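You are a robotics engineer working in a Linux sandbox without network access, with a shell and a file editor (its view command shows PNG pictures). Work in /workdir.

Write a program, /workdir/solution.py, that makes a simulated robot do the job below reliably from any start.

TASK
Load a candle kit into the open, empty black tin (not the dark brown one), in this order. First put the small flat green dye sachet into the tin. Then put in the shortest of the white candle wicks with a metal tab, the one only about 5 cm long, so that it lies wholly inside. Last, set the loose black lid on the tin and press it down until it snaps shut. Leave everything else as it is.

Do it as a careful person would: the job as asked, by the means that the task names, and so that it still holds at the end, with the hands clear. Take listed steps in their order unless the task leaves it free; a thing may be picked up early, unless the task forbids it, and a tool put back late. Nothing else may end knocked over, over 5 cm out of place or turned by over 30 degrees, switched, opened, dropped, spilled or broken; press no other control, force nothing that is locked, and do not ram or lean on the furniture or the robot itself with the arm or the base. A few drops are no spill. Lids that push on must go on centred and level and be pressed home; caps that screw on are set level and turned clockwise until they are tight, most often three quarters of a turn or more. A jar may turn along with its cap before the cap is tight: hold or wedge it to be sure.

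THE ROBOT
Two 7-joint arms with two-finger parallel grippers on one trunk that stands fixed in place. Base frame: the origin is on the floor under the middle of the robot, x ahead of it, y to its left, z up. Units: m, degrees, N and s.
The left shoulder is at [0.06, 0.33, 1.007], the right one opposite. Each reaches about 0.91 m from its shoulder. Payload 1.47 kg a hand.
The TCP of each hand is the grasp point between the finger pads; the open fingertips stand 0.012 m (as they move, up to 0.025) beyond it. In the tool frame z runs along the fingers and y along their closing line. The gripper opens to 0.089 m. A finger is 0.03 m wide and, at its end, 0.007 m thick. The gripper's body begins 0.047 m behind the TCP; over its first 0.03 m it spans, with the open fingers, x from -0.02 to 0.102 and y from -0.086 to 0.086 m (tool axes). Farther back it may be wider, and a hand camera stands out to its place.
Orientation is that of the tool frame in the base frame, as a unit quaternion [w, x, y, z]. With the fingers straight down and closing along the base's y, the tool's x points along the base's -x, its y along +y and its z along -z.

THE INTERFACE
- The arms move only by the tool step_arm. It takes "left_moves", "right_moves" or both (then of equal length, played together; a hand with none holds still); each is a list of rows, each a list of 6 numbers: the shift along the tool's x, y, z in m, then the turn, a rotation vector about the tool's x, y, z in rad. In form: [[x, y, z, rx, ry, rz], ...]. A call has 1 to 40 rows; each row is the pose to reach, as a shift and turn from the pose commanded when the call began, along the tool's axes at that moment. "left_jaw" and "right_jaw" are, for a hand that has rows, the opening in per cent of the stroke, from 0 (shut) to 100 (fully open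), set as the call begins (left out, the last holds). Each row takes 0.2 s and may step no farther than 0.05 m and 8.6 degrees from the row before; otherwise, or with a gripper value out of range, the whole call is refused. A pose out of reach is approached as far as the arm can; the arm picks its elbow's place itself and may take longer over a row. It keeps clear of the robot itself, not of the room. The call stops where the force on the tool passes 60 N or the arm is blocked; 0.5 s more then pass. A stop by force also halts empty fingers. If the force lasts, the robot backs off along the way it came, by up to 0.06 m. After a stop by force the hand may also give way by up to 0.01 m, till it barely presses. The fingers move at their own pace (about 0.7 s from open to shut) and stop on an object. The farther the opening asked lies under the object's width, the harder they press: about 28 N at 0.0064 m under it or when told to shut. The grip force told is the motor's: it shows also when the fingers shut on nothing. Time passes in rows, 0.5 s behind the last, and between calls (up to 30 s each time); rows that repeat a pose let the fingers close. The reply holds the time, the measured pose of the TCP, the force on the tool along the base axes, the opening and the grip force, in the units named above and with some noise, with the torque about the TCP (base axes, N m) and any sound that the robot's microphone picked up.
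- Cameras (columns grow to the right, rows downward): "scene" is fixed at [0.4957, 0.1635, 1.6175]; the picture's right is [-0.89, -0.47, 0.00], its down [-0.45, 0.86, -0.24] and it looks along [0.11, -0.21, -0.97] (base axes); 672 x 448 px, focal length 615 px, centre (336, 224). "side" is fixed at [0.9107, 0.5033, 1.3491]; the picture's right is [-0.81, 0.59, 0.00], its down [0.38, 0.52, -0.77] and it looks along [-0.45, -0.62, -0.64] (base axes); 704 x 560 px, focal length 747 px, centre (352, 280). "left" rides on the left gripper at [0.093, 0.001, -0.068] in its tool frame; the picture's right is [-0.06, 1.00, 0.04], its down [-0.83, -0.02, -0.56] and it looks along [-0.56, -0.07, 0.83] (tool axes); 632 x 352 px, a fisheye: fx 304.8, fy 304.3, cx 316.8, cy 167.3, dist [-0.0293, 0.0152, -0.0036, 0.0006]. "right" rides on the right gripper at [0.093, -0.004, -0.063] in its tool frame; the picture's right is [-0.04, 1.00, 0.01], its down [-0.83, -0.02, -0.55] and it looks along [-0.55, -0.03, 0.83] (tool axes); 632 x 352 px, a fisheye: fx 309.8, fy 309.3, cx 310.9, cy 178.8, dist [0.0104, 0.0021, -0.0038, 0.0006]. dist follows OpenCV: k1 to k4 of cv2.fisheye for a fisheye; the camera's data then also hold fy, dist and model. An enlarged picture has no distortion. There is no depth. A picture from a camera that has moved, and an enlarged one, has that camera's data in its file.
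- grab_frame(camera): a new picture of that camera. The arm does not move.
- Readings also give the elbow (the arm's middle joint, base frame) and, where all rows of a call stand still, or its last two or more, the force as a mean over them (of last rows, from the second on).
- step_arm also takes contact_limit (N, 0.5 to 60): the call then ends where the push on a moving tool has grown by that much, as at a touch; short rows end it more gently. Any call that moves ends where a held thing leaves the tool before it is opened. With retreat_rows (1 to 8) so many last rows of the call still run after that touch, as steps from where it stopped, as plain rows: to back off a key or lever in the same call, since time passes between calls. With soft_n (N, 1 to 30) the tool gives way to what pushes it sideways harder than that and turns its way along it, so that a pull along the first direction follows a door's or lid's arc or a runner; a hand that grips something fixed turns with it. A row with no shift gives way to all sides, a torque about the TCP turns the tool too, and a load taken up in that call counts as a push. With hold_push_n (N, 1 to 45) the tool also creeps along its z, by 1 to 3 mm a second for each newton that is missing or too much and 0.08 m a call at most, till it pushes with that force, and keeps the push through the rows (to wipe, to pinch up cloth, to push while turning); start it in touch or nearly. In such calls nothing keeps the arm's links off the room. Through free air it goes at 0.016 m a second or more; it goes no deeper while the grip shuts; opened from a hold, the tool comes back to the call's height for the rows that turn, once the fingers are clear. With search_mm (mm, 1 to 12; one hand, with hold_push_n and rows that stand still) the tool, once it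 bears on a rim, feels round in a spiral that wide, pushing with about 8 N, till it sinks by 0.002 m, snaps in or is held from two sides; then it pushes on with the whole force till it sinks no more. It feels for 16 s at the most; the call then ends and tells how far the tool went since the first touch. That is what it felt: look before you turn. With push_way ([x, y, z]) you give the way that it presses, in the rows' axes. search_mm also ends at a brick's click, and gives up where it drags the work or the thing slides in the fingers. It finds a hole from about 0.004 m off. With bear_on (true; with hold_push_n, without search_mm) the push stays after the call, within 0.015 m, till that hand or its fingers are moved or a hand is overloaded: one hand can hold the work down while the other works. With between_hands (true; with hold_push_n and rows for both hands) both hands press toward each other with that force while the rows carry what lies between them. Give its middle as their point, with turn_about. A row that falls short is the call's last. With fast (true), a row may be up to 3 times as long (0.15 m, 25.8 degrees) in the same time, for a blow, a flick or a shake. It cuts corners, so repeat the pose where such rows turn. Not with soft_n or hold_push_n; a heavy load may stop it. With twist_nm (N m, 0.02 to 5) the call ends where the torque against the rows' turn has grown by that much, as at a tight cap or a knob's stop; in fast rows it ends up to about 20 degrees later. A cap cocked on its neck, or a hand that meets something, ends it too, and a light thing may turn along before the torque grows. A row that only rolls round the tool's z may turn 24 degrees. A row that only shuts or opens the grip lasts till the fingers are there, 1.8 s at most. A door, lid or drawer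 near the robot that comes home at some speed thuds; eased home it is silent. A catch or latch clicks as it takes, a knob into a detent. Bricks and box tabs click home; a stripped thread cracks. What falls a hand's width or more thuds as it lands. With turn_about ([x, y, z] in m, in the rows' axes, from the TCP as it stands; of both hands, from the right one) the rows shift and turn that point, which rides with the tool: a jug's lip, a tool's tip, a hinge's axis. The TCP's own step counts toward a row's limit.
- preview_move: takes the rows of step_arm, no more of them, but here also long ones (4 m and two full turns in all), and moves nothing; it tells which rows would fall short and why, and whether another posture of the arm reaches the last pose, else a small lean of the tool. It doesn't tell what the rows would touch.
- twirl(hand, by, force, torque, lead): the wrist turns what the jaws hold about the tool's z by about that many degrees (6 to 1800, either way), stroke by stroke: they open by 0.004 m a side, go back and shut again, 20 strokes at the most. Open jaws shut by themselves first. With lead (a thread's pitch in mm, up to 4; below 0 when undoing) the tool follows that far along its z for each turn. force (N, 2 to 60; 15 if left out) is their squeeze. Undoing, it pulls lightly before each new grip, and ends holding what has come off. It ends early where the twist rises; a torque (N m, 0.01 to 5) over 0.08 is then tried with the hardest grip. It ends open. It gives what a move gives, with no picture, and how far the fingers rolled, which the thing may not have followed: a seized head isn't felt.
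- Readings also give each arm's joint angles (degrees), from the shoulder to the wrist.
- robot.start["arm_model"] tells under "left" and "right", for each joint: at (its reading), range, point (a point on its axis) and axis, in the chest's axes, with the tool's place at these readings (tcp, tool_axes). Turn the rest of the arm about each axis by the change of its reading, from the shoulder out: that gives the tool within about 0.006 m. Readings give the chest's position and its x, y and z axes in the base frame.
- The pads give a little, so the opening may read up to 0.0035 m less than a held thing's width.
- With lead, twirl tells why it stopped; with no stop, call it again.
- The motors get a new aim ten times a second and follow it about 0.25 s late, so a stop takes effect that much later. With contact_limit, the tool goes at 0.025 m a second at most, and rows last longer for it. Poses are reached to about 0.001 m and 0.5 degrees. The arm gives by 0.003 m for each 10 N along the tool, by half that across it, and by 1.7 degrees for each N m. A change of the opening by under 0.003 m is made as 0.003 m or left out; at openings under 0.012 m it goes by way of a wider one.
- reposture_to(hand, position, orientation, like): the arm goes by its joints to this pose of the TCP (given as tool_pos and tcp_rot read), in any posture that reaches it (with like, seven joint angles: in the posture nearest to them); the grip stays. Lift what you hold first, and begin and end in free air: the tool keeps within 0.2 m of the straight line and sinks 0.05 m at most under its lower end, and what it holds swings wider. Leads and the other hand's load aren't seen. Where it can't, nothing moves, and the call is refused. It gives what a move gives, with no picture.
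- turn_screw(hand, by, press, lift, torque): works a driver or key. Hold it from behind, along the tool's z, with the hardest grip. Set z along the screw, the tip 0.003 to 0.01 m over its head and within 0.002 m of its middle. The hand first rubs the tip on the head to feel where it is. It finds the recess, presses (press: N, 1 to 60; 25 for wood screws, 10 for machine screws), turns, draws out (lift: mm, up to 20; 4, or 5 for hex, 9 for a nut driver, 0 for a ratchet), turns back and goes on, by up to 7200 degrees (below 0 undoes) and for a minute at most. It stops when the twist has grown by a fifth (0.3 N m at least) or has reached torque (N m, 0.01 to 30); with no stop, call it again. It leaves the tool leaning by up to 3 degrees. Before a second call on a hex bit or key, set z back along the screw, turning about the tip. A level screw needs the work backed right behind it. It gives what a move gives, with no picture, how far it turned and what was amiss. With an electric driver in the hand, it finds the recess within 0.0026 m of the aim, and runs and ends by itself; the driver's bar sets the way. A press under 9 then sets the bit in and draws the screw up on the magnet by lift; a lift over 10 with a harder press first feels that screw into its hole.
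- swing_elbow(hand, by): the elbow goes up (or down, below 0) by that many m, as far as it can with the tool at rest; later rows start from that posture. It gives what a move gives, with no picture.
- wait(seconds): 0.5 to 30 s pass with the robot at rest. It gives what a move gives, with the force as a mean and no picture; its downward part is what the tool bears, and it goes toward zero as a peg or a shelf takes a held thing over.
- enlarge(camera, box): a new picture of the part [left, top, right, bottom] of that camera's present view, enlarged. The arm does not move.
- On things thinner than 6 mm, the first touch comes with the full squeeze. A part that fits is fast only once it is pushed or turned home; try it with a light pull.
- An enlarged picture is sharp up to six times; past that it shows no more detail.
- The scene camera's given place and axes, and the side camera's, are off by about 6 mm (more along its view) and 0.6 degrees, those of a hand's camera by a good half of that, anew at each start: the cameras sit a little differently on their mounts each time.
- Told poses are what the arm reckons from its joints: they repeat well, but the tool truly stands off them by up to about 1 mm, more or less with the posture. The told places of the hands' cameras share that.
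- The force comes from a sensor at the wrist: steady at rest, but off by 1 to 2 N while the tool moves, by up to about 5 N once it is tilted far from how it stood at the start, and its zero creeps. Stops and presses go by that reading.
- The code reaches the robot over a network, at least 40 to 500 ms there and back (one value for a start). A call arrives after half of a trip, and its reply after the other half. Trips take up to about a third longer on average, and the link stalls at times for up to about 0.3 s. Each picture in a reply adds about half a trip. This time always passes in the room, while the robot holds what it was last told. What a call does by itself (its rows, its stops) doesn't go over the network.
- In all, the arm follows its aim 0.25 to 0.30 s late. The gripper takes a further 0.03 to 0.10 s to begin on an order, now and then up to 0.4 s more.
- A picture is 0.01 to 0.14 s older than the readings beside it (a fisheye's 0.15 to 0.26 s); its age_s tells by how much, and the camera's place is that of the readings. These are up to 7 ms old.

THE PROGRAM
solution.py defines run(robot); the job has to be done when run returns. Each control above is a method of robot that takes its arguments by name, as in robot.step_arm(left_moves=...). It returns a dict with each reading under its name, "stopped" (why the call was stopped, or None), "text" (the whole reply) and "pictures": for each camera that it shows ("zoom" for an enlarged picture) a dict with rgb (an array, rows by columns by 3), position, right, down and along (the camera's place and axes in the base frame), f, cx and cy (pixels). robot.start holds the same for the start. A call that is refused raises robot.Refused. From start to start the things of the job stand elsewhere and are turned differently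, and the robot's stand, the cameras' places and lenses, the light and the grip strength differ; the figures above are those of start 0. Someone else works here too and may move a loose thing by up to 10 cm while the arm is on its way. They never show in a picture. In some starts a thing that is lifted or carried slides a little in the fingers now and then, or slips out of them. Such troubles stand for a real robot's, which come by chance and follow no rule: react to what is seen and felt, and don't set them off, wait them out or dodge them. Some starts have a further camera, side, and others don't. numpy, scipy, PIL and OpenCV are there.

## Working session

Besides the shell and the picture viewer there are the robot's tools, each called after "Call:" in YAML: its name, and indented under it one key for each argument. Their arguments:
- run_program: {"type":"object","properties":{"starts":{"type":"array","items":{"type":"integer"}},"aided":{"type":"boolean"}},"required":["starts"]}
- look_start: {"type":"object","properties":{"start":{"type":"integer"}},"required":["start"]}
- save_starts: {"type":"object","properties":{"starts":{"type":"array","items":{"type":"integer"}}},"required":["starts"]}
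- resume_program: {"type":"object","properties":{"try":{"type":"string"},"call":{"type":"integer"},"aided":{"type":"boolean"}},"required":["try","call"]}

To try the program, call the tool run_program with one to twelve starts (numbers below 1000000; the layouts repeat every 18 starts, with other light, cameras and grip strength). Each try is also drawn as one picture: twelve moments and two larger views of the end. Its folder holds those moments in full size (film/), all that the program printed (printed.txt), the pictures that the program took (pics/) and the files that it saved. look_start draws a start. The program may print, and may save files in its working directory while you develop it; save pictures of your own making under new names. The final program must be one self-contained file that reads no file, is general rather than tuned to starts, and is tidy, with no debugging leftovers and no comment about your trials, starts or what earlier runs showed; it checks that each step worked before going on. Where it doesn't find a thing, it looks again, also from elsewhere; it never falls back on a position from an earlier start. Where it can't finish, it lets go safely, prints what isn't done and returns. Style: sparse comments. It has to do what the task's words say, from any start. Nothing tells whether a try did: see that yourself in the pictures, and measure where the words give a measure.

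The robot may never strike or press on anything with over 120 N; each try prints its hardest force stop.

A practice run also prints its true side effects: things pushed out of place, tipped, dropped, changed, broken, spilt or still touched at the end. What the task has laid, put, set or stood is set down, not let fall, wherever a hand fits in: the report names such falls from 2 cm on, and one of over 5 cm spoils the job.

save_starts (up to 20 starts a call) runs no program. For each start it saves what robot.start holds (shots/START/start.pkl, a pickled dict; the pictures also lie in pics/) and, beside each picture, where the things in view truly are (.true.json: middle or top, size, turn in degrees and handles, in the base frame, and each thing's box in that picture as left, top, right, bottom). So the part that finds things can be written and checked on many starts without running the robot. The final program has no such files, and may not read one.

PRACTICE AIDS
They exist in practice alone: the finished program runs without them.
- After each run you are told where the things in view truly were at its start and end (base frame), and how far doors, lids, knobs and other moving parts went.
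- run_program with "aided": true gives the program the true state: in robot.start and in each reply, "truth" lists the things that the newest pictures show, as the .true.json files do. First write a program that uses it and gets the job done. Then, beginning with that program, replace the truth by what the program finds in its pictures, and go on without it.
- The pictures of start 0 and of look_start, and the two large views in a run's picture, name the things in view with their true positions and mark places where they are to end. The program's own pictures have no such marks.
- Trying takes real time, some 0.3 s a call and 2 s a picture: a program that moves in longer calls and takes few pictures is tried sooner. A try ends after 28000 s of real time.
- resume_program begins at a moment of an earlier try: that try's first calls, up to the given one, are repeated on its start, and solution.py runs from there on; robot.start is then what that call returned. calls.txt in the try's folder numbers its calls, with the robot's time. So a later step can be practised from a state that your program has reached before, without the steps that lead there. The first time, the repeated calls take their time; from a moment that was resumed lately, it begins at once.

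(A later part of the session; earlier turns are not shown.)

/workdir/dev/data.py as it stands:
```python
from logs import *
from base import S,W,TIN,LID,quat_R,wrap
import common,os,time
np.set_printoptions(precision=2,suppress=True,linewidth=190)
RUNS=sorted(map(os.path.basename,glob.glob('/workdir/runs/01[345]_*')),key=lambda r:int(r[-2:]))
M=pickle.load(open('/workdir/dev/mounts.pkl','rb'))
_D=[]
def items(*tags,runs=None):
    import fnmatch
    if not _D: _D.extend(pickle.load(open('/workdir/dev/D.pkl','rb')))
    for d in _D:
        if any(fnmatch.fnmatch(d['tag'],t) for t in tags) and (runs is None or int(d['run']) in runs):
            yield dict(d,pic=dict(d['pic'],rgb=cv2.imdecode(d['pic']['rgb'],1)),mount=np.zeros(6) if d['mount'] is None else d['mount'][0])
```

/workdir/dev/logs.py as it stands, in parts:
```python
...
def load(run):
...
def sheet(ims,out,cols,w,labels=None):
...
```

```bash
cd /workdir; cat dev/t4.py dev/t5.py | head -90; cat dev/pr.sh; for r in 007_start3 008_start3; do echo == $r; cut -c1-175 runs/$r/printed.txt | grep -v '^ *$' | head -70; done
```

```text
from data import *
from vis import *
PT=[(1,0.8),(0.958,1.08)]; PL=[(1,0.03),(0.965,0.27),(0.943,0.335)]
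for run in RUNS:
    L=load(run); z0=L[0]['T'][TIN]['foot_top_z'][0]; m=M[run,'right'][0]
    g=lambda t:next((e for e in L if e['pic'] and e['tag']==t),None)
    if run[-2:]=='46': continue
    v=View(g('look lid')['pic'],m); c=find_discs(v,z0+0.02)[0][0]; c[2]=z0
    c,R,*_=fit_round(v,PL,c,0.033,[.01,.01,0,.005,0])
    e=g('pre lid'); pose=lambda e:(np.array(e['r']['right_tool_pos']),quat_R(e['r']['right_tcp_rot']))
    v=View(e['pic'],m); K=v.axes@(c-v.pos); out=[]
    for t in ('pre lid','held lid','held2 lid'):
        e=g(t)
        if e is None: continue
        v=View(e['pic'],m); b=v.pos+K@v.axes
        o=fit_round(v,PL,b,R,[.004,.004,.003,0,0.05]); u=unit(pose(e)[1][:,0]*[1,1,0]); Z=np.array([u,np.cross([0,0,1],u),[0,0,1]])
        out+=['|',Z@(o[0]-b)*1000,np.degrees(Z@o[2])[:2].round(1),'%.2f'%o[3]]
    e=g('near lid')
    if e:
        v=View(g('look tin with wick')['pic'],M[run,g('look tin with wick')['kw']['camera']][0]); t0=np.r_[e['T'][TIN]['centre'][:2],z0]
        t1,Rt,*_=fit_round(v,PT,t0,0.033,[.01,.01,0,.005,0]); o=fit_round(View(e['pic'],m),PT,t1,Rt,[.01,.01,0,.001,0])
        out+=['tin',g('look tin with wick')['kw']['camera'][0],(o[0]-t1)[:2]*1000,'%.2f %.2f'%((o[1]-Rt)*1000,o[3])]
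    print(run[-2:],*out)
from data import *
from vis import *
ims=[];lab=[];M2={};U=[]
PT=[(1,0.8),(0.958,1.08)]
for run in RUNS:
  L=load(run); z0=L[0]['T'][TIN]['foot_top_z'][0]
  for h in ('left','right'):
    if (run,h) not in M: continue
    m0,pts=M[run,h]
    P=[undistort(e['pic']) for e in L if e['pic'] and e['tag'].startswith('scan') and e['call']=='grab_frame' and e['kw'].get('camera')==h]
    m,pts=M2[run,h]=calibrate(P); V=[View(p,m) for p in P]
    u=P[1]['rgb'].copy(); u[P[1]['hidden'],1]=128; U.append(u)
    e=next(e for e in L if e['pic'] and e['tag'] in('look tin','near lid','look lid') and e['kw']['camera']==h); n=LID if e['tag']=='look lid' else TIN; c=np.r_[e['T'][n]['centre'][:2],z0]
    err=[(fit_round(View(e['pic'],k),PT,c,0.033,[.01,.01,0,.005,0])[0]-c)[:2]*1000 for k in (m0,m)]
    mid=np.mean([v.pos for v in V],0); t=time.time()
    P=relief(V,mid,z0+np.arange(-0.01,0.11,0.002)); 
    g=grid(mid-.26,mid+.26,0.001,z0); im=np.nan_to_num(V[3].sample(g)).mean(2)[...,None].repeat(3,2).astype(np.uint8)//2
    col=cv2.applyColorMap(np.clip((P[:,2]-z0+0.01)/0.11*255,0,255).astype(np.uint8)[None],cv2.COLORMAP_JET)[0][:,::-1]
    for p,c in zip(P,col): cv2.circle(im,tuple(((p[:2]-mid[:2]+.26)*1000).astype(int).tolist()),1,c.tolist(),-1)
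    if h=='right': ims.append(im); lab.append(run[-2:])
    print(run[-2:],h[0],len(pts),(m-m0)[:3]*1000,np.degrees(m-m0)[3:],*err,np.histogram((P[:,2]-z0)*1000,np.arange(-5,8,2))[0])
pickle.dump(M2,open('mounts2.pkl','wb'))
I=(0,5,9,13,14,15,16,17)
sheet([ims[i] for i in I]+U[::7],'m1.png',4,400)
sed "s/the force on the tool changed.*//; s/{'name': //; s/'size': \[[^]]*\], //; s/'centre': //; s/'stops so far[^']*'//" $1/printed.txt | cut -c1-260
== 007_start3
GO [0.42 0.33 1.  ] None {} t 2.3 p [0.4196, 0.3299, 0.9996] F [0.2, -0.1, -0.2] T [0.01, 0.05, 0.01] w 0.0889 0.2 []
ik [27.6 42.5 -0.  68.4 -0.  69.1 81.6] 4.599320924114636e-11
REPOSTURE t 7.8 p [0.6456, -0.0243, 0.8915] F [-0.2, 0.0, 0.3] T [-0.01, -0.04, 0.01] w 0.0889 0.1 []
===== 0 0.0005 0 1
touch t 13.4 p [0.6451, -0.0236, 0.7156] F [-0.1, 0.3, 0.5] T [-0.06, -0.02, 0.01] w 0.0339 0.1 ["stopped in row 12 (right hand): the force on the tool changed by as much as w
pre t 14.8 p [0.6451, -0.0235, 0.7156] F [-0.21, 0.25, 0.1] T [-0.05, -0.03, 0.01] w 0.0339 0.0 []
shut t 16.9 p [0.6454, -0.0246, 0.717] F [-0.34, 0.11, 2.09] T [-0.01, -0.02, 0.01] w 0.0273 0.3 []
     {'name': 'green dye sachet', 'centre': [0.645, -0.024, 0.693], 'size': [0.032, 0.028, 0.002], 'yaw': -54.0, 'tilt': 1, 'foot_top_z': [0.691, 0.694]}
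lift t 19.4 p [0.6448, -0.025, 0.7278] F [-0.21, 0.21, -0.11] T [-0.02, -0.03, -0.01] w 0.0269 0.0 []
     {'name': 'green dye sachet', 'centre': [0.644, -0.025, 0.692], 'size': [0.032, 0.028, 0.002], 'yaw': -54.0, 'tilt': 0, 'foot_top_z': [0.691, 0.693]}
===== 0.002 0.001 0 1
touch t 29.4 p [0.644, -0.0248, 0.7155] F [-0.2, 0.1, 0.5] T [-0.03, -0.02, 0.0] w 0.0329 0.1 ["stopped in row 13 (right hand): the force on the tool changed by as much as was
pre t 30.8 p [0.6443, -0.0245, 0.7154] F [-1.49, -0.54, 3.29] T [-0.04, -0.02, 0.01] w 0.0329 0.0 []
shut t 32.8 p [0.6449, -0.0245, 0.7175] F [-0.64, -0.04, 5.37] T [-0.11, 0.07, 0.01] w 0.0276 0.0 []
     {'name': 'green dye sachet', 'centre': [0.644, -0.025, 0.692], 'size': [0.032, 0.028, 0.002], 'yaw': -54.0, 'tilt': 0, 'foot_top_z': [0.691, 0.693]}
lift t 35.4 p [0.6437, -0.0251, 0.727] F [-0.21, 0.24, -0.01] T [-0.06, -0.05, 0.0] w 0.0273 0.2 []
     {'name': 'green dye sachet', 'centre': [0.643, -0.026, 0.692], 'size': [0.032, 0.028, 0.002], 'yaw': -54.0, 'tilt': 0, 'foot_top_z': [0.691, 0.693]}
===== 0.008 0.003 0 1
touch t 45.5 p [0.6437, -0.0258, 0.7153] F [-0.4, 0.4, 0.8] T [-0.08, -0.03, 0.01] w 0.0336 0.0 ["stopped in row 13 (right hand): the force on the tool changed by as much as w
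pre t 47.3 p [0.6442, -0.0254, 0.7152] F [-4.43, -2.0, 11.56] T [-0.22, 0.23, 0.0] w 0.0343 3.4 []
shut t 49.1 p [0.6464, -0.0239, 0.7179] F [-2.45, -1.24, 12.2] T [-0.05, -0.06, 0.0] w 0.0248 0.0 ['stopped in row 1 (right hand): the held thing left the tool; the commanded 
     {'name': 'green dye sachet', 'centre': [0.649, -0.021, 0.692], 'size': [0.032, 0.028, 0.002], 'yaw': -54.0, 'tilt': 0, 'foot_top_z': [0.691, 0.693]}
lift t 51.5 p [0.6429, -0.0253, 0.7266] F [-0.18, 0.1, -0.04] T [-0.05, -0.04, 0.01] w 0.0248 0.1 []
     {'name': 'green dye sachet', 'centre': [0.649, -0.022, 0.692], 'size': [0.032, 0.028, 0.002], 'yaw': -54.0, 'tilt': 0, 'foot_top_z': [0.691, 0.693]}
===== 0.014 0.006 0 1
touch t 61.6 p [0.6482, -0.021, 0.7156] F [0.1, 0.5, 0.8] T [-0.1, -0.01, 0.02] w 0.0329 0.0 ["stopped in row 12 (right hand): the force on the tool changed by as much as was 
pre t 64.4 p [0.6534, -0.0187, 0.7144] F [-4.74, -1.42, 17.63] T [-0.07, -0.04, 0.01] w 0.0364 3.3 []
shut t 66.4 p [0.6544, -0.0182, 0.7179] F [-2.53, -0.27, 19.35] T [-0.22, 0.23, 0.0] w 0.0213 2.6 []
     {'name': 'green dye sachet', 'centre': [0.656, -0.017, 0.692], 'size': [0.032, 0.028, 0.002], 'yaw': -54.0, 'tilt': 0, 'foot_top_z': [0.691, 0.693]}
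lift t 68.9 p [0.6495, -0.0208, 0.7242] F [-0.3, 0.4, 0.2] T [-0.06, -0.05, 0.0] w 0.0231 0.1 ['stopped in row 8 (right hand): the held thing left the tool; the commanded pose
     {'name': 'green dye sachet', 'centre': [0.651, -0.02, 0.692], 'size': [0.032, 0.028, 0.002], 'yaw': -54.0, 'tilt': 0, 'foot_top_z': [0.691, 0.693]}
===== 0.008 0.03 0 1
touch t 78.6 p [0.6513, -0.0198, 0.7155] F [0.2, 0.7, 0.7] T [-0.13, 0.01, 0.0] w 0.0333 0.0 ["stopped in row 13 (right hand): the force on the tool changed by as much as was 
pre t 80.4 p [0.6518, -0.0194, 0.7154] F [-4.72, -1.96, 12.02] T [-0.25, 0.19, 0.01] w 0.0339 2.5 []
shut t 87.0 p [0.6527, -0.0198, 0.7177] F [-5.67, -2.67, 14.52] T [-0.14, 0.13, 0.02] w 0.0053 13.0 []
     {'name': 'green dye sachet', 'centre': [0.648, -0.022, 0.696], 'size': [0.032, 0.028, 0.002], 'yaw': -54.0, 'tilt': 60, 'foot_top_z': [0.691, 0.701]}
lift t 90.0 p [0.6509, -0.0207, 0.7269] F [-0.26, 0.29, -0.14] T [-0.08, -0.03, 0.01] w 0.0035 12.1 []
     {'name': 'green dye sachet', 'centre': [0.65, -0.021, 0.701], 'size': [0.032, 0.028, 0.002], 'yaw': -54.0, 'tilt': 75, 'foot_top_z': [0.692, 0.711]}
===== 0.001 0.002 0 0
touch t 102.2 p [0.6452, -0.023, 0.7151] F [-1.0, 0.0, 2.3] T [-0.07, -0.04, 0.02] w 0.0371 0.1 ["stopped in row 13 (right hand): the force on the tool changed by as much as w
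pre t 103.5 p [0.6445, -0.024, 0.715] F [-0.71, 1.01, 2.22] T [-0.07, -0.02, 0.01] w 0.0381 0.1 []
shut t 105.5 p [0.6464, -0.0253, 0.7174] F [-0.59, 0.22, 5.78] T [-0.17, -0.08, 0.01] w 0.0301 1.3 []
     {'name': 'green dye sachet', 'centre': [0.647, -0.026, 0.693], 'size': [0.032, 0.028, 0.002], 'yaw': -54.0, 'tilt': 1, 'foot_top_z': [0.691, 0.695]}
lift t 108.1 p [0.6445, -0.0253, 0.7269] F [-0.56, 0.47, 0.17] T [-0.08, -0.06, 0.0] w 0.0301 0.0 []
     {'name': 'green dye sachet', 'centre': [0.645, -0.027, 0.692], 'size': [0.032, 0.028, 0.002], 'yaw': -54.0, 'tilt': 0, 'foot_top_z': [0.691, 0.693]}
===== 0.001 0.002 15 0
touch t 118.1 p [0.6509, -0.0226, 0.7185] F [-0.6, 0.3, 0.3] T [-0.06, -0.1, 0.0] w 0.0367 0.1 ["stopped in row 11 (right hand): the force on the tool changed by as much as wa
pre t 119.5 p [0.651, -0.0224, 0.7184] F [-0.99, 0.27, 2.0] T [-0.12, -0.1, -0.01] w 0.0367 0.1 []
shut t 121.8 p [0.6519, -0.0237, 0.7188] F [0.01, -0.46, 3.35] T [-0.18, -0.09, 0.0] w 0.0304 0.4 []
     {'name': 'green dye sachet', 'centre': [0.646, -0.028, 0.694], 'size': [0.032, 0.028, 0.002], 'yaw': -54.0, 'tilt': 0, 'foot_top_z': [0.691, 0.697]}
lift t 124.5 p [0.6507, -0.0228, 0.7305] F [-0.18, 0.22, 0.23] T [-0.07, -0.02, 0.01] w 0.0301 0.4 []
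     {'name': 'green dye sachet', 'centre': [0.645, -0.027, 0.706], 'size': [0.032, 0.028, 0.002], 'yaw': -54.0, 'tilt': 0, 'foot_top_z': [0.703, 0.709]}
===== 0.001 0.002 35 0
touch t 134.8 p [0.6417, -0.0285, 0.7195] F [-0.3, 0.6, 0.7] T [-0.12, -0.06, 0.0] w 0.0367 0.0 ["stopped in row 12 (right hand): the force on the tool changed by as much as w
pre t 136.2 p [0.6418, -0.0285, 0.7195] F [-0.51, 0.06, 2.33] T [-0.07, -0.03, 0.01] w 0.0367 0.1 []
shut t 138.2 p [0.6415, -0.0281, 0.7198] F [-0.7, 0.25, 3.39] T [-0.08, 0.01, 0.03] w 0.0304 1.6 []
     {'name': 'green dye sachet', 'centre': [0.644, -0.026, 0.694], 'size': [0.032, 0.028, 0.002], 'yaw': -54.0, 'tilt': 0, 'foot_top_z': [0.691, 0.697]}
lift t 140.8 p [0.6423, -0.0282, 0.7307] F [-0.26, 0.26, -0.09] T [-0.07, -0.06, 0.02] w 0.0301 0.5 []
     {'name': 'green dye sachet', 'centre': [0.645, -0.026, 0.705], 'size': [0.032, 0.028, 0.002], 'yaw': -54.0, 'tilt': 0, 'foot_top_z': [0.702, 0.708]}
===== 0.006 0.002 35 0
touch t 150.5 p [0.6428, -0.0274, 0.7195] F [-0.5, 0.3, 0.3] T [-0.07, -0.1, 0.01] w 0.0371 0.0 ["stopped in row 12 (right hand): the force on the tool changed by as much as w
pre t 152.3 p [0.643, -0.0275, 0.7194] F [-5.22, -1.58, 9.47] T [-0.11, 0.04, 0.01] w 0.0374 0.8 []
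shut t 158.9 p [0.6442, -0.0278, 0.7198] F [-2.21, -1.56, 8.42] T [-0.13, -0.06, 0.02] w 0.0304 0.0 []
     {'name': 'green dye sachet', 'centre': [0.646, -0.027, 0.695], 'size': [0.032, 0.028, 0.002], 'yaw': -54.0, 'tilt': 0, 'foot_top_z': [0.691, 0.698]}
lift t 161.9 p [0.6426, -0.0281, 0.7318] F [-0.49, 0.3, -0.05] T [-0.08, -0.1, -0.01] w 0.0304 0.3 []
     {'name': 'green dye sachet', 'centre': [0.644, -0.027, 0.706], 'size': [0.032, 0.028, 0.002], 'yaw': -54.0, 'tilt': 0, 'foot_top_z': [0.703, 0.709]}
== 008_start3
GO [0.42 0.33 1.  ] None {} t 2.3 p [0.4194, 0.3299, 0.9995] F [0.0, -0.1, -0.1] T [0.01, 0.0, 0.0] w 0.0889 0.2 []
ik [27.6 42.5 -0.  68.4 -0.  69.1 81.6] 4.599320924114636e-11
REPOSTURE t 7.8 p [0.6444, -0.0238, 0.8908] F [-0.3, 0.6, 0.3] T [-0.08, -0.04, 0.0] w 0.0889 0.1 []
===== 0.018 20 1 20
touch t 12.8 p [0.6486, -0.0283, 0.7193] F [-0.6, 0.3, 0.5] T [-0.04, -0.1, 0.03] w 0.0339 0.5 ["stopped in row 9 (right hand): the force on the tool changed by as much as was
shut t 16.2 p [0.6476, -0.0286, 0.7194] F [-0.08, 0.07, 2.95] T [0.01, -0.02, 0.03] w 0.0252 0.0 []
lift t 19.2 p [0.6483, -0.0289, 0.7337] F [-0.14, 0.2, -0.06] T [0.0, -0.06, 0.03] w 0.0262 0.0 []
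shut t 21.2 p [0.6483, -0.029, 0.7337] F [-0.2, 0.19, 0.02] T [-0.04, -0.07, 0.02] w 0.0185 0.1 []
     {'name': 'green dye sachet', 'centre': [0.648, -0.021, 0.692], 'size': [0.032, 0.028, 0.002], 'yaw': -53.0, 'tilt': 0, 'foot_top_z': [0.691, 0.693]}
down t 25.9 p [0.648, -0.0286, 0.7216] F [-0.1, 0.2, 0.9] T [0.0, -0.05, 0.03] w 0.0185 0.0 ["stopped in row 12 (right hand): the force on the tool changed by as much as was a
0.0022107565417833763
     {'name': 'green dye sachet', 'centre': [0.648, -0.021, 0.692], 'size': [0.032, 0.028, 0.002], 'yaw': -53.0, 'tilt': 0, 'foot_top_z': [0.691, 0.693]}
down t 29.6 p [0.6482, -0.0282, 0.7216] F [-0.1, 0.2, 0.4] T [-0.02, -0.05, 0.02] w 0.0231 0.0 ["stopped in row 3 (right hand): the force on the tool changed by as much as was
0.0022107565417833763
     {'name': 'green dye sachet', 'centre': [0.65, -0.019, 0.692], 'size': [0.032, 0.028, 0.002], 'yaw': -53.0, 'tilt': 0, 'foot_top_z': [0.691, 0.693]}
===== 0.018 20 1 0
touch t 38.0 p [0.653, -0.0242, 0.7194] F [-0.5, 0.3, 0.5] T [-0.02, -0.09, 0.03] w 0.0333 0.1 ["stopped in row 9 (right hand): the force on the tool changed by as much as was
shut t 41.5 p [0.6533, -0.0225, 0.7195] F [-0.02, 0.38, 2.73] T [0.01, -0.02, 0.01] w 0.0248 0.0 []
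lift t 43.9 p [0.6537, -0.0236, 0.7346] F [-0.25, 0.12, -0.15] T [0.0, -0.07, 0.02] w 0.0248 0.1 []
shut t 46.1 p [0.6538, -0.0236, 0.7346] F [-0.28, 0.15, -0.13] T [-0.01, -0.06, 0.02] w 0.0147 0.7 []
     {'name': 'green dye sachet', 'centre': [0.649, -0.019, 0.713], 'size': [0.032, 0.028, 0.002], 'yaw': -53.0, 'tilt': 5, 'foot_top_z': [0.707, 0.718]}
down t 51.4 p [0.6594, -0.0309, 0.7162] F [-0.7, -0.1, 0.6] T [-0.02, -0.07, 0.01] w 0.0147 0.1 ["stopped in row 12 (right hand): the force on the tool changed by as much as w
0.00044835164835166363
     {'name': 'green dye sachet', 'centre': [0.649, -0.018, 0.696], 'size': [0.032, 0.028, 0.002], 'yaw': -53.0, 'tilt': 0, 'foot_top_z': [0.691, 0.7]}
down t 55.1 p [0.659, -0.0311, 0.7161] F [-0.5, 0.2, 0.8] T [-0.05, -0.06, 0.0] w 0.0231 0.6 ["stopped in row 2 (right hand): the force on the tool changed by as much as was a
0.00034835164835167465
     {'name': 'green dye sachet', 'centre': [0.65, -0.021, 0.692], 'size': [0.032, 0.028, 0.002], 'yaw': -53.0, 'tilt': 0, 'foot_top_z': [0.691, 0.693]}
===== 0.018 20 0 0
touch t 65.8 p [0.6547, -0.0173, 0.7188] F [0.1, 0.7, 0.8] T [-0.12, -0.01, 0.01] w 0.0388 0.1 ["stopped in row 10 (right hand): the force on the tool changed by as much as wa
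shut t 69.3 p [0.6537, -0.017, 0.7191] F [-0.48, 0.85, 4.07] T [-0.1, 0.03, 0.02] w 0.029 0.0 []
lift t 71.7 p [0.6543, -0.0179, 0.7337] F [-0.11, 0.56, 0.02] T [-0.1, -0.03, 0.0] w 0.0287 0.6 []
shut t 74.5 p [0.6543, -0.0179, 0.7336] F [-0.13, 0.58, 0.05] T [-0.13, -0.02, -0.01] w 0.0178 0.4 []
     {'name': 'green dye sachet', 'centre': [0.65, -0.021, 0.712], 'size': [0.032, 0.028, 0.002], 'yaw': -54.0, 'tilt': 1, 'foot_top_z': [0.706, 0.717]}
down t 79.4 p [0.6618, -0.0126, 0.7161] F [-0.3, 0.5, 0.5] T [-0.08, -0.04, 0.0] w 0.0178 0.7 ["stopped in row 12 (right hand): the force on the tool changed by as much as was
0.0005241758241758543
     {'name': 'green dye sachet', 'centre': [0.651, -0.021, 0.698], 'size': [0.032, 0.028, 0.002], 'yaw': -53.0, 'tilt': 6, 'foot_top_z': [0.691, 0.704]}
down t 82.9 p [0.662, -0.0121, 0.716] F [-0.5, 0.3, 0.6] T [-0.06, -0.07, 0.0] w 0.0231 0.3 ["stopped in row 2 (right hand): the force on the tool changed by as much as was as
0.0004241758241758653
     {'name': 'green dye sachet', 'centre': [0.654, -0.024, 0.692], 'size': [0.032, 0.028, 0.002], 'yaw': -53.0, 'tilt': 0, 'foot_top_z': [0.691, 0.693]}
===== 0.01 20 1 0
touch t 93.7 p [0.6573, -0.0284, 0.7191] F [-0.8, 0.3, 0.7] T [-0.05, -0.12, 0.04] w 0.0339 0.7 ["stopped in row 10 (right hand): the force on the tool changed by as much as w
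shut t 97.2 p [0.6574, -0.028, 0.7196] F [-1.0, -0.15, 3.3] T [-0.02, -0.07, 0.05] w 0.0206 0.8 []
lift t 99.6 p [0.6572, -0.0281, 0.7334] F [-0.39, 0.45, -0.05] T [-0.05, -0.08, 0.02] w 0.0248 0.0 []
shut t 101.7 p [0.6572, -0.0282, 0.7344] F [-0.35, 0.53, -0.05] T [-0.06, -0.04, 0.01] w 0.0095 0.0 []
     {'name': 'green dye sachet', 'centre': [0.657, -0.022, 0.692], 'size': [0.032, 0.028, 0.002], 'yaw': -53.0, 'tilt': 0, 'foot_top_z': [0.691, 0.693]}
down t 106.9 p [0.6633, -0.036, 0.7178] F [-0.3, 0.5, 0.8] T [-0.09, -0.06, 0.01] w 0.0091 0.0 ["stopped in row 12 (right hand): the force on the tool changed by as much as wa
0.0020483516483517095
     {'name': 'green dye sachet', 'centre': [0.657, -0.022, 0.692], 'size': [0.032, 0.028, 0.002], 'yaw': -53.0, 'tilt': 0, 'foot_top_z': [0.691, 0.693]}
down t 111.0 p [0.6631, -0.036, 0.7179] F [-0.3, 0.2, 0.7] T [-0.02, -0.04, 0.01] w 0.0231 0.1 ["stopped in row 3 (right hand): the force on the tool changed by as much as was
0.0021483516483516985
     {'name': 'green dye sachet', 'centre': [0.654, -0.024, 0.692], 'size': [0.032, 0.028, 0.002], 'yaw': -53.0, 'tilt': 0, 'foot_top_z': [0.691, 0.693]}
===== 0.018 10 1 0
touch t 119.7 p [0.6598, -0.0326, 0.7179] F [-0.6, 0.2, 0.8] T [-0.04, -0.09, 0.03] w 0.0333 0.0 ["stopped in row 9 (right hand): the force on the tool changed by as much as w
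shut t 123.0 p [0.6608, -0.0318, 0.7182] F [-0.25, 1.01, 2.72] T [-0.07, -0.05, 0.0] w 0.0245 0.1 []
lift t 125.5 p [0.6611, -0.0325, 0.7326] F [-0.56, 0.32, 0.37] T [-0.03, -0.09, 0.02] w 0.0248 0.6 []
shut t 127.5 p [0.661, -0.0325, 0.7325] F [-0.48, 0.34, 0.31] T [-0.03, -0.07, 0.02] w 0.0147 0.8 []
     {'name': 'green dye sachet', 'centre': [0.652, -0.022, 0.711], 'size': [0.032, 0.028, 0.002], 'yaw': -53.0, 'tilt': 4, 'foot_top_z': [0.706, 0.717]}
down t 132.5 p [0.6635, -0.0356, 0.7161] F [-0.6, 0.5, 0.9] T [-0.12, -0.03, 0.01] w 0.0147 0.2 ["stopped in row 12 (right hand): the force on the tool changed by as much as w
0.00034835164835167465
     {'name': 'green dye sachet', 'centre': [0.652, -0.022, 0.696], 'size': [0.032, 0.028, 0.002], 'yaw': -53.0, 'tilt': 0, 'foot_top_z': [0.691, 0.7]}
down t 136.5 p [0.6633, -0.0356, 0.7161] F [-0.2, 0.5, 0.6] T [-0.1, -0.03, 0.01] w 0.0227 0.1 ["stopped in row 2 (right hand): the force on the tool changed by as much as was
0.00034835164835167465
     {'name': 'green dye sachet', 'centre': [0.654, -0.024, 0.692], 'size': [0.032, 0.028, 0.002], 'yaw': -53.0, 'tilt': 0, 'foot_top_z': [0.691, 0.693]}
===== 0.018 30 1 0
touch t 145.4 p [0.6542, -0.0252, 0.7197] F [-0.6, 0.1, 0.6] T [0.0, -0.09, 0.05] w 0.0329 0.0 ["stopped in row 8 (right hand): the force on the tool changed by as much as was
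shut t 148.6 p [0.6545, -0.0239, 0.7202] F [-0.86, 0.58, 2.64] T [0.0, -0.12, 0.05] w 0.0252 0.1 []
lift t 151.0 p [0.6544, -0.0244, 0.7345] F [-0.37, 0.28, -0.01] T [0.01, -0.09, 0.05] w 0.0252 0.1 []
shut t 153.0 p [0.6544, -0.0244, 0.7345] F [-0.33, 0.26, -0.06] T [-0.03, -0.08, 0.02] w 0.0178 0.0 []
     {'name': 'green dye sachet', 'centre': [0.647, -0.029, 0.692], 'size': [0.032, 0.028, 0.002], 'yaw': -51.0, 'tilt': 0, 'foot_top_z': [0.691, 0.693]}
down t 158.4 p [0.6635, -0.0355, 0.7183] F [-0.4, 0.2, 0.4] T [-0.05, -0.05, 0.0] w 0.0178 0.1 ["stopped in row 12 (right hand): the force on the tool changed by as much as wa
```

```bash
cd /workdir; sed -n 26,36p runs/017_start60/calls.txt | cut -c1-200; ls runs/017_start60/film; python - <<'E'
import sys; sys.path.insert(0,'dev')
from logs import *
import glob
run=[r for r in glob.glob('runs/*_start42')][0][5:]
L=load(run); last=None
for i,e in enumerate(L):
    t={x['name']:x for x in e['r'].get('truth',[])}.get('black tin')
    if t and t['centre']!=last: print(i,e['call'],e['tag'],t['centre'],t['yaw'],e['r'].get('clock'),e['r']['right_tool_pos'],e['r']['left_tool_pos']); last=t['centre']; k=i
for i,e in enumerate(L):
    if 'sachet' in e['tag']: print(i,e['call'],e['tag'],e['r'].get('clock'),e['r']['right_tool_pos'],e['r']['left_tool_pos'],[x['centre'] for x in e['r'].get('truth',[]) if x['name']=='black tin'])
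E
```

```text
26 54.1 s step_arm
27 54.4 s enlarge
28 57.2 s step_arm
29 61.8 s step_arm
30 64.9 s step_arm
31 66.1 s step_arm
32 68.3 s step_arm
33 70.0 s step_arm
34 71.5 s step_arm
35 73.0 s step_arm
36 75.1 s step_arm
00_0s.png
01_15s.png
02_34s.png
03_62s.png
04_81s.png
05_97s.png
06_110s.png
07_136s.png
08_160s.png
09_188s.png
10_222s.png
11_261s.png
0 start  [0.564, -0.059, 0.696] 28.0 0.0 [0.5936, -0.2788, 0.9941] [0.5839, 0.1506, 0.9313]
28 step_arm look sachet [0.626, -0.087, 0.696] 28.0 35.4 [0.532, 0.0238, 0.7141] [0.3799, 0.4, 0.9313]
59 step_arm above wick [0.624, -0.088, 0.696] 28.0 77.7 [0.6192, -0.0905, 0.7338] [0.3801, 0.4, 0.9315]
60 step_arm above wick [0.624, -0.089, 0.696] 28.0 79.5 [0.6197, -0.0896, 0.7222] [0.3801, 0.4, 0.9315]
61 step_arm above wick [0.625, -0.088, 0.696] 28.0 81.8 [0.6203, -0.0891, 0.7124] [0.3801, 0.4001, 0.9315]
84 step_arm above lid [0.626, -0.088, 0.696] 28.0 112.4 [0.6232, -0.0885, 0.731] [0.3801, 0.4, 0.9315]
92 step_arm look tin with lid [0.626, -0.087, 0.696] 28.0 125.0 [0.626, -0.0875, 0.7396] [0.3801, 0.4, 0.9315]
93 step_arm look tin with lid [0.629, -0.086, 0.696] 28.0 127.8 [0.6282, -0.0869, 0.7392] [0.3799, 0.4001, 0.9316]
94 step_arm look tin with lid [0.631, -0.085, 0.696] 28.0 130.6 [0.6308, -0.0854, 0.7386] [0.3797, 0.4001, 0.9317]
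95 step_arm look tin with lid [0.635, -0.083, 0.696] 28.0 133.4 [0.6338, -0.0841, 0.7381] [0.3795, 0.4003, 0.9316]
96 step_arm look tin with lid [0.64, -0.081, 0.695] 28.0 136.2 [0.6382, -0.0823, 0.7372] [0.3793, 0.4003, 0.9317]
97 step_arm look tin with lid [0.617, -0.092, 0.696] 28.0 139.6 [0.6144, -0.0926, 0.7522] [0.3801, 0.3999, 0.9312]
26 enlarge look sachet 31.7 [0.4962, -0.0058, 0.8087] [0.3798, 0.4001, 0.9313] [[0.564, -0.059, 0.696]]
27 step_arm look sachet 33.6 [0.4883, 0.0088, 0.8065] [0.3798, 0.4, 0.9313] [[0.564, -0.059, 0.696]]
28 step_arm look sachet 35.4 [0.532, 0.0238, 0.7141] [0.3799, 0.4, 0.9313] [[0.626, -0.087, 0.696]]
29 step_arm look sachet 37.9 [0.532, 0.0238, 0.7073] [0.3801, 0.4, 0.9315] [[0.626, -0.087, 0.696]]
30 step_arm look sachet 38.9 [0.5324, 0.0247, 0.7072] [0.38, 0.4, 0.9316] [[0.626, -0.087, 0.696]]
31 step_arm look sachet 41.3 [0.5336, 0.0238, 0.7078] [0.38, 0.4, 0.9316] [[0.626, -0.087, 0.696]]
32 step_arm look sachet 43.5 [0.5327, 0.0248, 0.7508] [0.3801, 0.4001, 0.9315] [[0.626, -0.087, 0.696]]
33 enlarge held sachet 43.5 [0.5327, 0.0248, 0.7508] [0.3801, 0.4001, 0.9315] [[0.626, -0.087, 0.696]]
34 step_arm held sachet 46.2 [0.5983, -0.0968, 0.7504] [0.3801, 0.4, 0.9315] [[0.626, -0.087, 0.696]]
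35 enlarge near sachet 46.2 [0.5983, -0.0968, 0.7504] [0.3801, 0.4, 0.9315] [[0.626, -0.087, 0.696]]
36 step_arm near sachet 47.8 [0.6261, -0.087, 0.7503] [0.3801, 0.4, 0.9315] [[0.626, -0.087, 0.696]]
37 enlarge above sachet 47.8 [0.6261, -0.087, 0.7503] [0.3801, 0.4, 0.9315] [[0.626, -0.087, 0.696]]
38 step_arm above sachet 49.8 [0.6264, -0.0869, 0.7395] [0.3801, 0.4, 0.9315] [[0.626, -0.087, 0.696]]
39 step_arm above sachet 51.8 [0.6263, -0.0869, 0.7394] [0.3801, 0.4, 0.9315] [[0.626, -0.087, 0.696]]
40 step_arm above sachet 52.7 [0.6257, -0.087, 0.7591] [0.3801, 0.4001, 0.9315] [[0.626, -0.087, 0.696]]
41 step_arm above sachet 54.1 [0.6023, -0.0943, 0.8137] [0.3802, 0.3999, 0.9315] [[0.626, -0.087, 0.696]]
42 step_arm above sachet 55.7 [0.5843, -0.1071, 0.8089] [0.3801, 0.4001, 0.9315] [[0.626, -0.087, 0.696]]
43 enlarge look tin with sachet 55.7 [0.5843, -0.1071, 0.8089] [0.3801, 0.4001, 0.9315] [[0.626, -0.087, 0.696]]
44 step_arm look tin with sachet 57.9 [0.5904, -0.0161, 0.8083] [0.3801, 0.4, 0.9315] [[0.626, -0.087, 0.696]]
```

```bash
cd /workdir; cat > solution.py <<'E'
def run(robot):
    for i in range(9):
        r = robot.step_arm(right_moves=[[0, 0, 0.005, 0, 0, 0], [0, 0, 0.01, 0, 0, 0]])
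        print(r["clock"], r["right_tool_pos"], r["right_force"], [(t["centre"], t["yaw"]) for t in r.get("truth", []) if t["name"] == "black tin"])
    robot.grab_frame(camera="scene"); robot.grab_frame(camera="right")
    robot.step_arm(right_moves=[[0, 0, -0.04, 0, 0, 0], [0, 0, -0.08, 0, 0, 0]])
E
```

```text
(no output)
```

Call:
resume_program:
  try: "017_start60"
  call: 28
  aided: true

```text
start 60: the program ran to its end; ended at 71 s after 12 calls; force stops 0; side effects: none; picture: runs/018_start60/film.png
truly, at the start (base frame, m): green dye sachet middle [0.532, 0.024, 0.68], turned 109.0 degrees; black tin middle [0.564, -0.059, 0.696], turned 28.0 degrees; very short tabbed candle wick middle [0.629, 0.009, 0.683], turned 0.0 degrees; scale unit key middle [0.621, 0.284, 0.7], slid to -0.0 (shut 0.0, open 0.001); scale tare key middle [0.626, 0.302, 0.7], slid to -0.0 (shut 0.0, open 0.001); scale power key middle [0.631, 0.32, 0.7], slid to -0.0 (shut 0.0, open 0.001); dark blue rag middle [0.63, -0.239, 0.686], its own corners [[0.55, -0.181, 0.682], [0.593, -0.168, 0.683], [0.718, -0.246, 0.682], [0.697, -0.203, 0.682]], 55% lying open; white paper serviette middle [0.69, 0.137, 0.681], its own corners [[0.628, 0.167, 0.68], [0.635, 0.173, 0.68], [0.751, 0.172, 0.681], [0.743, 0.177, 0.68]], 53% lying open; white kitchen scale middle [0.704, 0.313, 0.696], turned -107.0 degrees; black tin lid middle [0.729, -0.128, 0.685], turned -109.0 degrees; waxy gold tin middle [0.777, -0.271, 0.698], turned -131.0 degrees; wick sticker middle [0.768, 0.1, 0.68], turned -89.0 degrees; probe sheath middle [0.808, -0.2, 0.686], turned 88.0 degrees; wooden craft stick middle [0.834, 0.068, 0.736], turned -149.0 degrees; gold tin lid middle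 [0.87, -0.224, 0.716], turned -113.0 degrees; wooden craft stick middle [0.811, -0.004, 0.733], turned -138.0 degrees
truly, at the end (base frame, m): green dye sachet middle [0.532, 0.024, 0.68], turned 109.0 degrees; black tin middle [0.618, -0.038, 0.696], turned 28.0 degrees; very short tabbed candle wick middle [0.629, 0.009, 0.683], turned 0.0 degrees; wax crumb middle [0.683, 0.06, 0.681], turned 49.0 degrees; white paper serviette middle [0.69, 0.137, 0.681], its own corners [[0.628, 0.167, 0.68], [0.635, 0.173, 0.68], [0.751, 0.172, 0.681], [0.743, 0.177, 0.68]], 53% lying open; black tin lid middle [0.729, -0.128, 0.685], turned -109.0 degrees; dark blue rag middle [0.63, -0.239, 0.686], its own corners [[0.55, -0.181, 0.682], [0.593, -0.168, 0.683], [0.718, -0.246, 0.682], [0.697, -0.203, 0.682]], 55% lying open; wick sticker middle [0.768, 0.1, 0.68], turned -89.0 degrees; scale unit key middle [0.621, 0.284, 0.7], slid to -0.0 (shut 0.0, open 0.001); wooden craft stick middle [0.811, -0.004, 0.733], turned -138.0 degrees; scale tare key middle [0.626, 0.302, 0.7], slid to -0.0 (shut 0.0, open 0.001); wax crumb middle [0.786, 0.135, 0.681], turned -83.0 degrees; wooden craft stick middle [0.834, 0.068, 0.736], turned -149.0 degrees; scale power key middle [0.631, 0.32, 0.7], slid to -0.0 (shut 0.0, open 0.001); wooden craft stick middle [0.839, 0.039, 0.735], turned 138.0 degrees; wax crumb middle [0.804, 0.133, 0.681], turned -57.0 degrees
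truly, parts that move: scale unit key slides from 0 (shut) to 1 (open) mm: -0 at the start, -0 to -0 on the way, -0 at the end; scale tare key slides from 0 (shut) to 1 (open) mm: -0 at the start, -0 to -0 on the way, -0 at the end; scale power key slides from 0 (shut) to 1 (open) mm: -0 at the start, -0 to -0 on the way, -0 at the end; lighter button slides from 0 (shut) to 4 (open) mm: -0 at the start, -0 to -0 on the way, -0 at the end
58.4 [0.4956, 0.0118, 0.7883] [0.0, 0.0, 0.5] [([0.564, -0.059, 0.696], 28.0)]
59.8 [0.4998, 0.0128, 0.7799] [-0.3, 0.2, 0.2] [([0.564, -0.059, 0.696], 28.0)]
61.0 [0.5035, 0.015, 0.7706] [-0.2, 0.2, 0.5] [([0.618, -0.038, 0.696], 28.0)]
62.3 [0.5079, 0.0162, 0.7616] [-0.3, 0.2, 0.0] [([0.618, -0.038, 0.696], 28.0)]
63.5 [0.5112, 0.0169, 0.7526] [-0.1, 0.0, 0.6] [([0.618, -0.038, 0.696], 28.0)]
64.8 [0.5154, 0.0186, 0.7433] [-0.3, 0.1, 0.5] [([0.618, -0.038, 0.696], 28.0)]
66.0 [0.5195, 0.0194, 0.7344] [-0.4, 0.1, 0.0] [([0.618, -0.038, 0.696], 28.0)]
67.3 [0.524, 0.0212, 0.7255] [-0.3, -0.2, 0.6] [([0.618, -0.038, 0.696], 28.0)]
68.5 [0.5274, 0.0229, 0.7162] [-0.5, -0.2, 0.4] [([0.618, -0.038, 0.696], 28.0)]
```

```bash
cd /workdir; for s in 54 59; do echo == $s; grep -E 'set_table|survey' runs/017_start$s/trace.txt | cut -c1-80; awk '/pick  <lid/,/press /' runs/017_start$s/trace.txt | grep -E '=fit|STOP|=lid_on|w6.*$' | grep -E '=fit|STOP|=lid_on' | sed 's/STOP.*//; s/=fit  <[^>]*>[^>]*->//' | cut -c1-120; done
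```

```text
== 54
  3 survey  [[ 0.7825 -0.072   0.6713]
 21  set_table  0.7207965744640117
 38  survey  [[0.7544 0.1034 0.7208]
 65    set_table  0.7204106630599142
 82    set_table  0.7208158873670109
106    set_table  0.720368475887006
182    set_table  0.7203619894085872
106    . l <[ 0.7824 -0.0563  0.7317] y-12 t40> e[ 0.6 -0.2 10.6] F[1.1 0.4 1.5] w80.1/0.2  
108    <lid [ 0.7898 -0.0578  0.7204] d65.4 s1.00 y0>
113    <tin [0.5839 0.1112 0.7204] d64.1 s1.00 y0>
114    <lid [0.5922 0.1841 0.7638] d65.4 s0.91 y0>
117  . l <[0.5862 0.1194 0.7662] y-98 t40> e[-0.9 -0.5 17.9] F[-0.1  2.   0.3] w64.5/25.6  
120    <tin [0.584  0.1112 0.7204] d64.2 s0.99 y0>
121    <lid [0.594  0.1875 0.7641] d65.4 s0.88 y0>
124  . l <[0.5848 0.118  0.7661] y-98 t40> e[ 1.1 -0.1 17.5] F[-0.1  1.9 -0.1] w64.5/26.7  
127    <tin [0.5841 0.111  0.7204] d64.2 s1.00 y0>
128    <lid [0.5939 0.1863 0.7635] d65.4 s0.91 y0>
131  . l <[0.5861 0.1206 0.7662] y-98 t40> e[-0.9  0.  18.1] F[0.3 2.1 0.1] w64.5/26.5  
134    <tin [0.5841 0.1112 0.7204] d64.1 s0.98 y0>
135    <lid [0.5937 0.1873 0.764 ] d65.4 s0.90 y0>
138  . l <[0.5868 0.1185 0.7664] y-98 t40> e[ 0.1  0.1 17.2] F[0.1 2.2 0. ] w64.5/26.7  
141    <tin [0.5842 0.1111 0.7204] d64.1 s0.99 y0>
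142    <lid [0.5942 0.187  0.7637] d65.4 s0.88 y0>
145  . l <[0.5847 0.1186 0.7663] y-98 t40> e[-0.2  0.8 17.1] F[-0.1  2.2 -0.4] w64.5/26.4  
148    <tin [0.5844 0.1109 0.7204] d64.0 s0.99 y0>
149    <lid [0.594  0.1871 0.7642] d65.4 s0.91 y0>
152  . l <[0.5858 0.1175 0.7662] y-98 t40> e[-0.1  0.3 16.4] F[-0.2  2.   0.4] w64.5/26.5  
155    <tin [0.5848 0.1105 0.7204] d64.1 s0.98 y0>
156    <lid [0.5947 0.186  0.7638] d65.4 s0.89 y0>
159  . l <[0.5867 0.1221 0.766 ] y-98 t40> e[-0.2 -0.5 17.2] F[ 0.2  2.1 -0.4] w64.5/26.2  
162    <tin [0.5849 0.1104 0.7204] d64.1 s0.99 y0>
163    <lid [0.5948 0.1863 0.764 ] d65.4 s0.88 y0>
166  . l <[0.5864 0.1188 0.7662] y-98 t40> e[-0.1 -0.6 17.7] F[-0.2  1.8  0.2] w64.5/26.6  
169  . l <[ 0.7824 -0.0563  0.7463] y-12 t40> e[0.9 1.  2.3] F[ 0.9 -0.2  1.5] w64.5/26.5  
175   <lid [0.585  0.1098 0.7499] d61.9 s1.00 y0>
175   <lid [0.523  0.0888 0.7499] d42.3 s0.17 y0>
175   <lid [0.5231 0.0554 0.7499] d43.9 s0.18 y0>
177     <tin [0.585  0.1098 0.7204] d63.5 s1.00 y0>
177     <tin [0.5209 0.0861 0.7204] d43.7 s0.09 y0>
177 =lid_on_tin  -> False
179    <lid [ 0.7917 -0.0569  0.7204] d65.4 s0.99 y0>
182    . l <[ 0.784  -0.0552  0.7313] y-12 t40> e[-0.6 -0.5 11. ] F[0.8 0.2 1.3] w79.6/0.0  
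184    <lid [ 0.7913 -0.0568  0.7204] d65.4 s1.00 y0>
189    <tin [0.5852 0.1105 0.7204] d64.1 s0.99 y0>
190    <lid [0.5952 0.1847 0.7643] d65.4 s0.87 y0>
193  . l <[0.5865 0.1176 0.7646] y-98 t40> e[ 0.   0.6 18.1] F[0.1 2.1 0.2] w64.5/27.0  
196    <tin [0.5854 0.1104 0.7204] d64.1 s1.00 y0>
197    <lid [0.5957 0.1875 0.7639] d65.4 s0.91 y0>
200  . l <[0.5867 0.1162 0.765 ] y-98 t40> e[-0.5 -1.  18.4] F[-0.1  1.7  0.5] w64.5/27.1  
203    <tin [0.5862 0.1104 0.7204] d64.1 s0.98 y0>
204    <lid [0.5965 0.1872 0.764 ] d65.4 s0.91 y0>
207  . l <[0.587  0.1167 0.7651] y-98 t40> e[ 0.4  0.6 18. ] F[0.1 1.9 0.1] w64.5/27.1  
210    <tin [0.5867 0.1103 0.7204] d64.1 s1.00 y0>
211    <lid [0.5969 0.186  0.7635] d65.4 s0.91 y0>
214  . l <[0.5891 0.1154 0.7656] y-98 t40> e[-0.7  0.1 17.5] F[ 0.1  1.9 -0.4] w64.5/27.2  
217    <tin [0.5876 0.1095 0.7204] d64.1 s1.00 y0>
218    <lid [0.5968 0.186  0.7646] d65.4 s0.88 y0>
221  . l <[0.5869 0.1153 0.7654] y-98 t40> e[-0.3  0.  17.6] F[0.2 2.1 0.1] w64.5/27.3  
224    <tin [0.5879 0.1098 0.7204] d64.0 s0.99 y0>
225    <lid [0.597  0.1854 0.7646] d65.4 s0.90 y0>
228  . l <[0.5886 0.1135 0.7651] y-98 t40> e[-0.   0.2 10.6] F[0.1 2.5 1. ] w64.5/27.2  
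233   <lid [0.5877 0.1087 0.7499] d64.7 s1.00 y0>
233   <lid [0.5216 0.0707 0.7499] d47.8 s0.17 y0>
233 =lid_on_tin  -> True
== 59
  3 survey  [[ 0.7705 -0.162   0.6558]
 21  set_table  0.6773897026872138
 41    set_table  0.677111562932031
 55  survey  [[ 0.6431  0.1095  0.6771]
 82    set_table  0.6772972156069242
108    set_table  0.6768438548809779
108    . r <[ 0.7703 -0.1624  0.6886] y-12 t28> e[ 0.2 -0.1 10.5] F[ 0.7 -0.1  0.1] w75.9/0.0  
110    <lid [ 0.7746 -0.1632  0.6768] d62.0 s0.94 y0>
115    <tin [ 0.5816 -0.0417  0.6768] d60.1 s0.88 y0>
116    <lid [ 0.5979 -0.1123  0.7192] d62.0 s0.86 y0>
119  . r <[ 0.5827 -0.0455  0.7209] y104 t28> e[ 0.4  0.2 15.7] F[0.2 0.1 0.9] w61.1/26.6  
122    <tin [ 0.5809 -0.041   0.6768] d60.1 s0.88 y0>
123    <lid [ 0.5984 -0.1121  0.7182] d62.0 s0.83 y0>
126  . r <[ 0.5826 -0.0437  0.721 ] y104 t28> e[-0.1 -0.3 15.5] F[-0.1 -0.1  0.9] w61.1/26.6  
129    <tin [ 0.5813 -0.0408  0.6768] d60.1 s0.90 y0>
130    <lid [ 0.597  -0.1116  0.7181] d62.0 s0.83 y0>
133  . r <[ 0.5844 -0.0453  0.7208] y104 t28> e[-1.  -0.1 15.9] F[ 0.5 -0.1  1.1] w61.1/26.4  
136    <tin [ 0.5819 -0.0406  0.6768] d60.1 s0.89 y0>
137    <lid [ 0.5986 -0.1119  0.7185] d62.0 s0.86 y0>
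140  . r <[ 0.5817 -0.0436  0.7206] y104 t28> e[-0.6 -0.9 16.4] F[ 0.1 -0.1  0.6] w61.1/26.8  
143    <tin [ 0.582  -0.0398  0.6768] d60.2 s0.86 y0>
144    <lid [ 0.5994 -0.1109  0.7178] d62.0 s0.83 y0>
147  . r <[ 0.5838 -0.043   0.7208] y104 t28> e[ 0.9  0.  15.8] F[ 0.2 -0.2  0.9] w61.1/26.2  
150    <tin [ 0.5812 -0.0399  0.6768] d60.1 s0.87 y0>
151    <lid [ 0.5991 -0.109   0.718 ] d62.0 s0.88 y0>
154  . r <[ 0.5815 -0.0421  0.7208] y104 t28> e[ 0.5  0.6 16. ] F[0.1 0.  1. ] w61.1/26.1  
157    <tin [ 0.5812 -0.0398  0.6768] d60.1 s0.88 y0>
158    <lid [ 0.5985 -0.1103  0.7182] d62.0 s0.86 y0>
161  . r <[ 0.5829 -0.0457  0.7207] y104 t28> e[ 1.  -0.1 16.2] F[ 0.3 -0.1  1.1] w61.1/27.2  
164    <tin [ 0.5811 -0.0395  0.6768] d60.1 s0.89 y0>
165    <lid [ 0.5975 -0.1108  0.718 ] d62.0 s0.88 y0>
168  . r <[ 0.5829 -0.043   0.7207] y104 t28> e[-0.5  0.1  8.5] F[ 0.2 -0.1  1.1] w61.1/26.4  
173   <lid [ 0.5815 -0.0391  0.7042] d61.5 s0.93 y0>
173 =lid_on_tin  -> True
```

```bash
cd /workdir; python - <<'E'
import sys; sys.path.insert(0,'dev')
from logs import *
ims=[];lab=[]
for run in ('017_start54','017_start59','017_start57'):
    L=load(run); I=[i for i,e in enumerate(L) if e['pic'] and e['tag'] in('clasp','line_up_lid')][:3]
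    ims+=[L[i]['pic']['rgb'] for i in I]; lab+=[f'{run} {i}' for i in I]
sheet(ims,'m1.png',3,480,lab)
E
```

```text
(no output)
```

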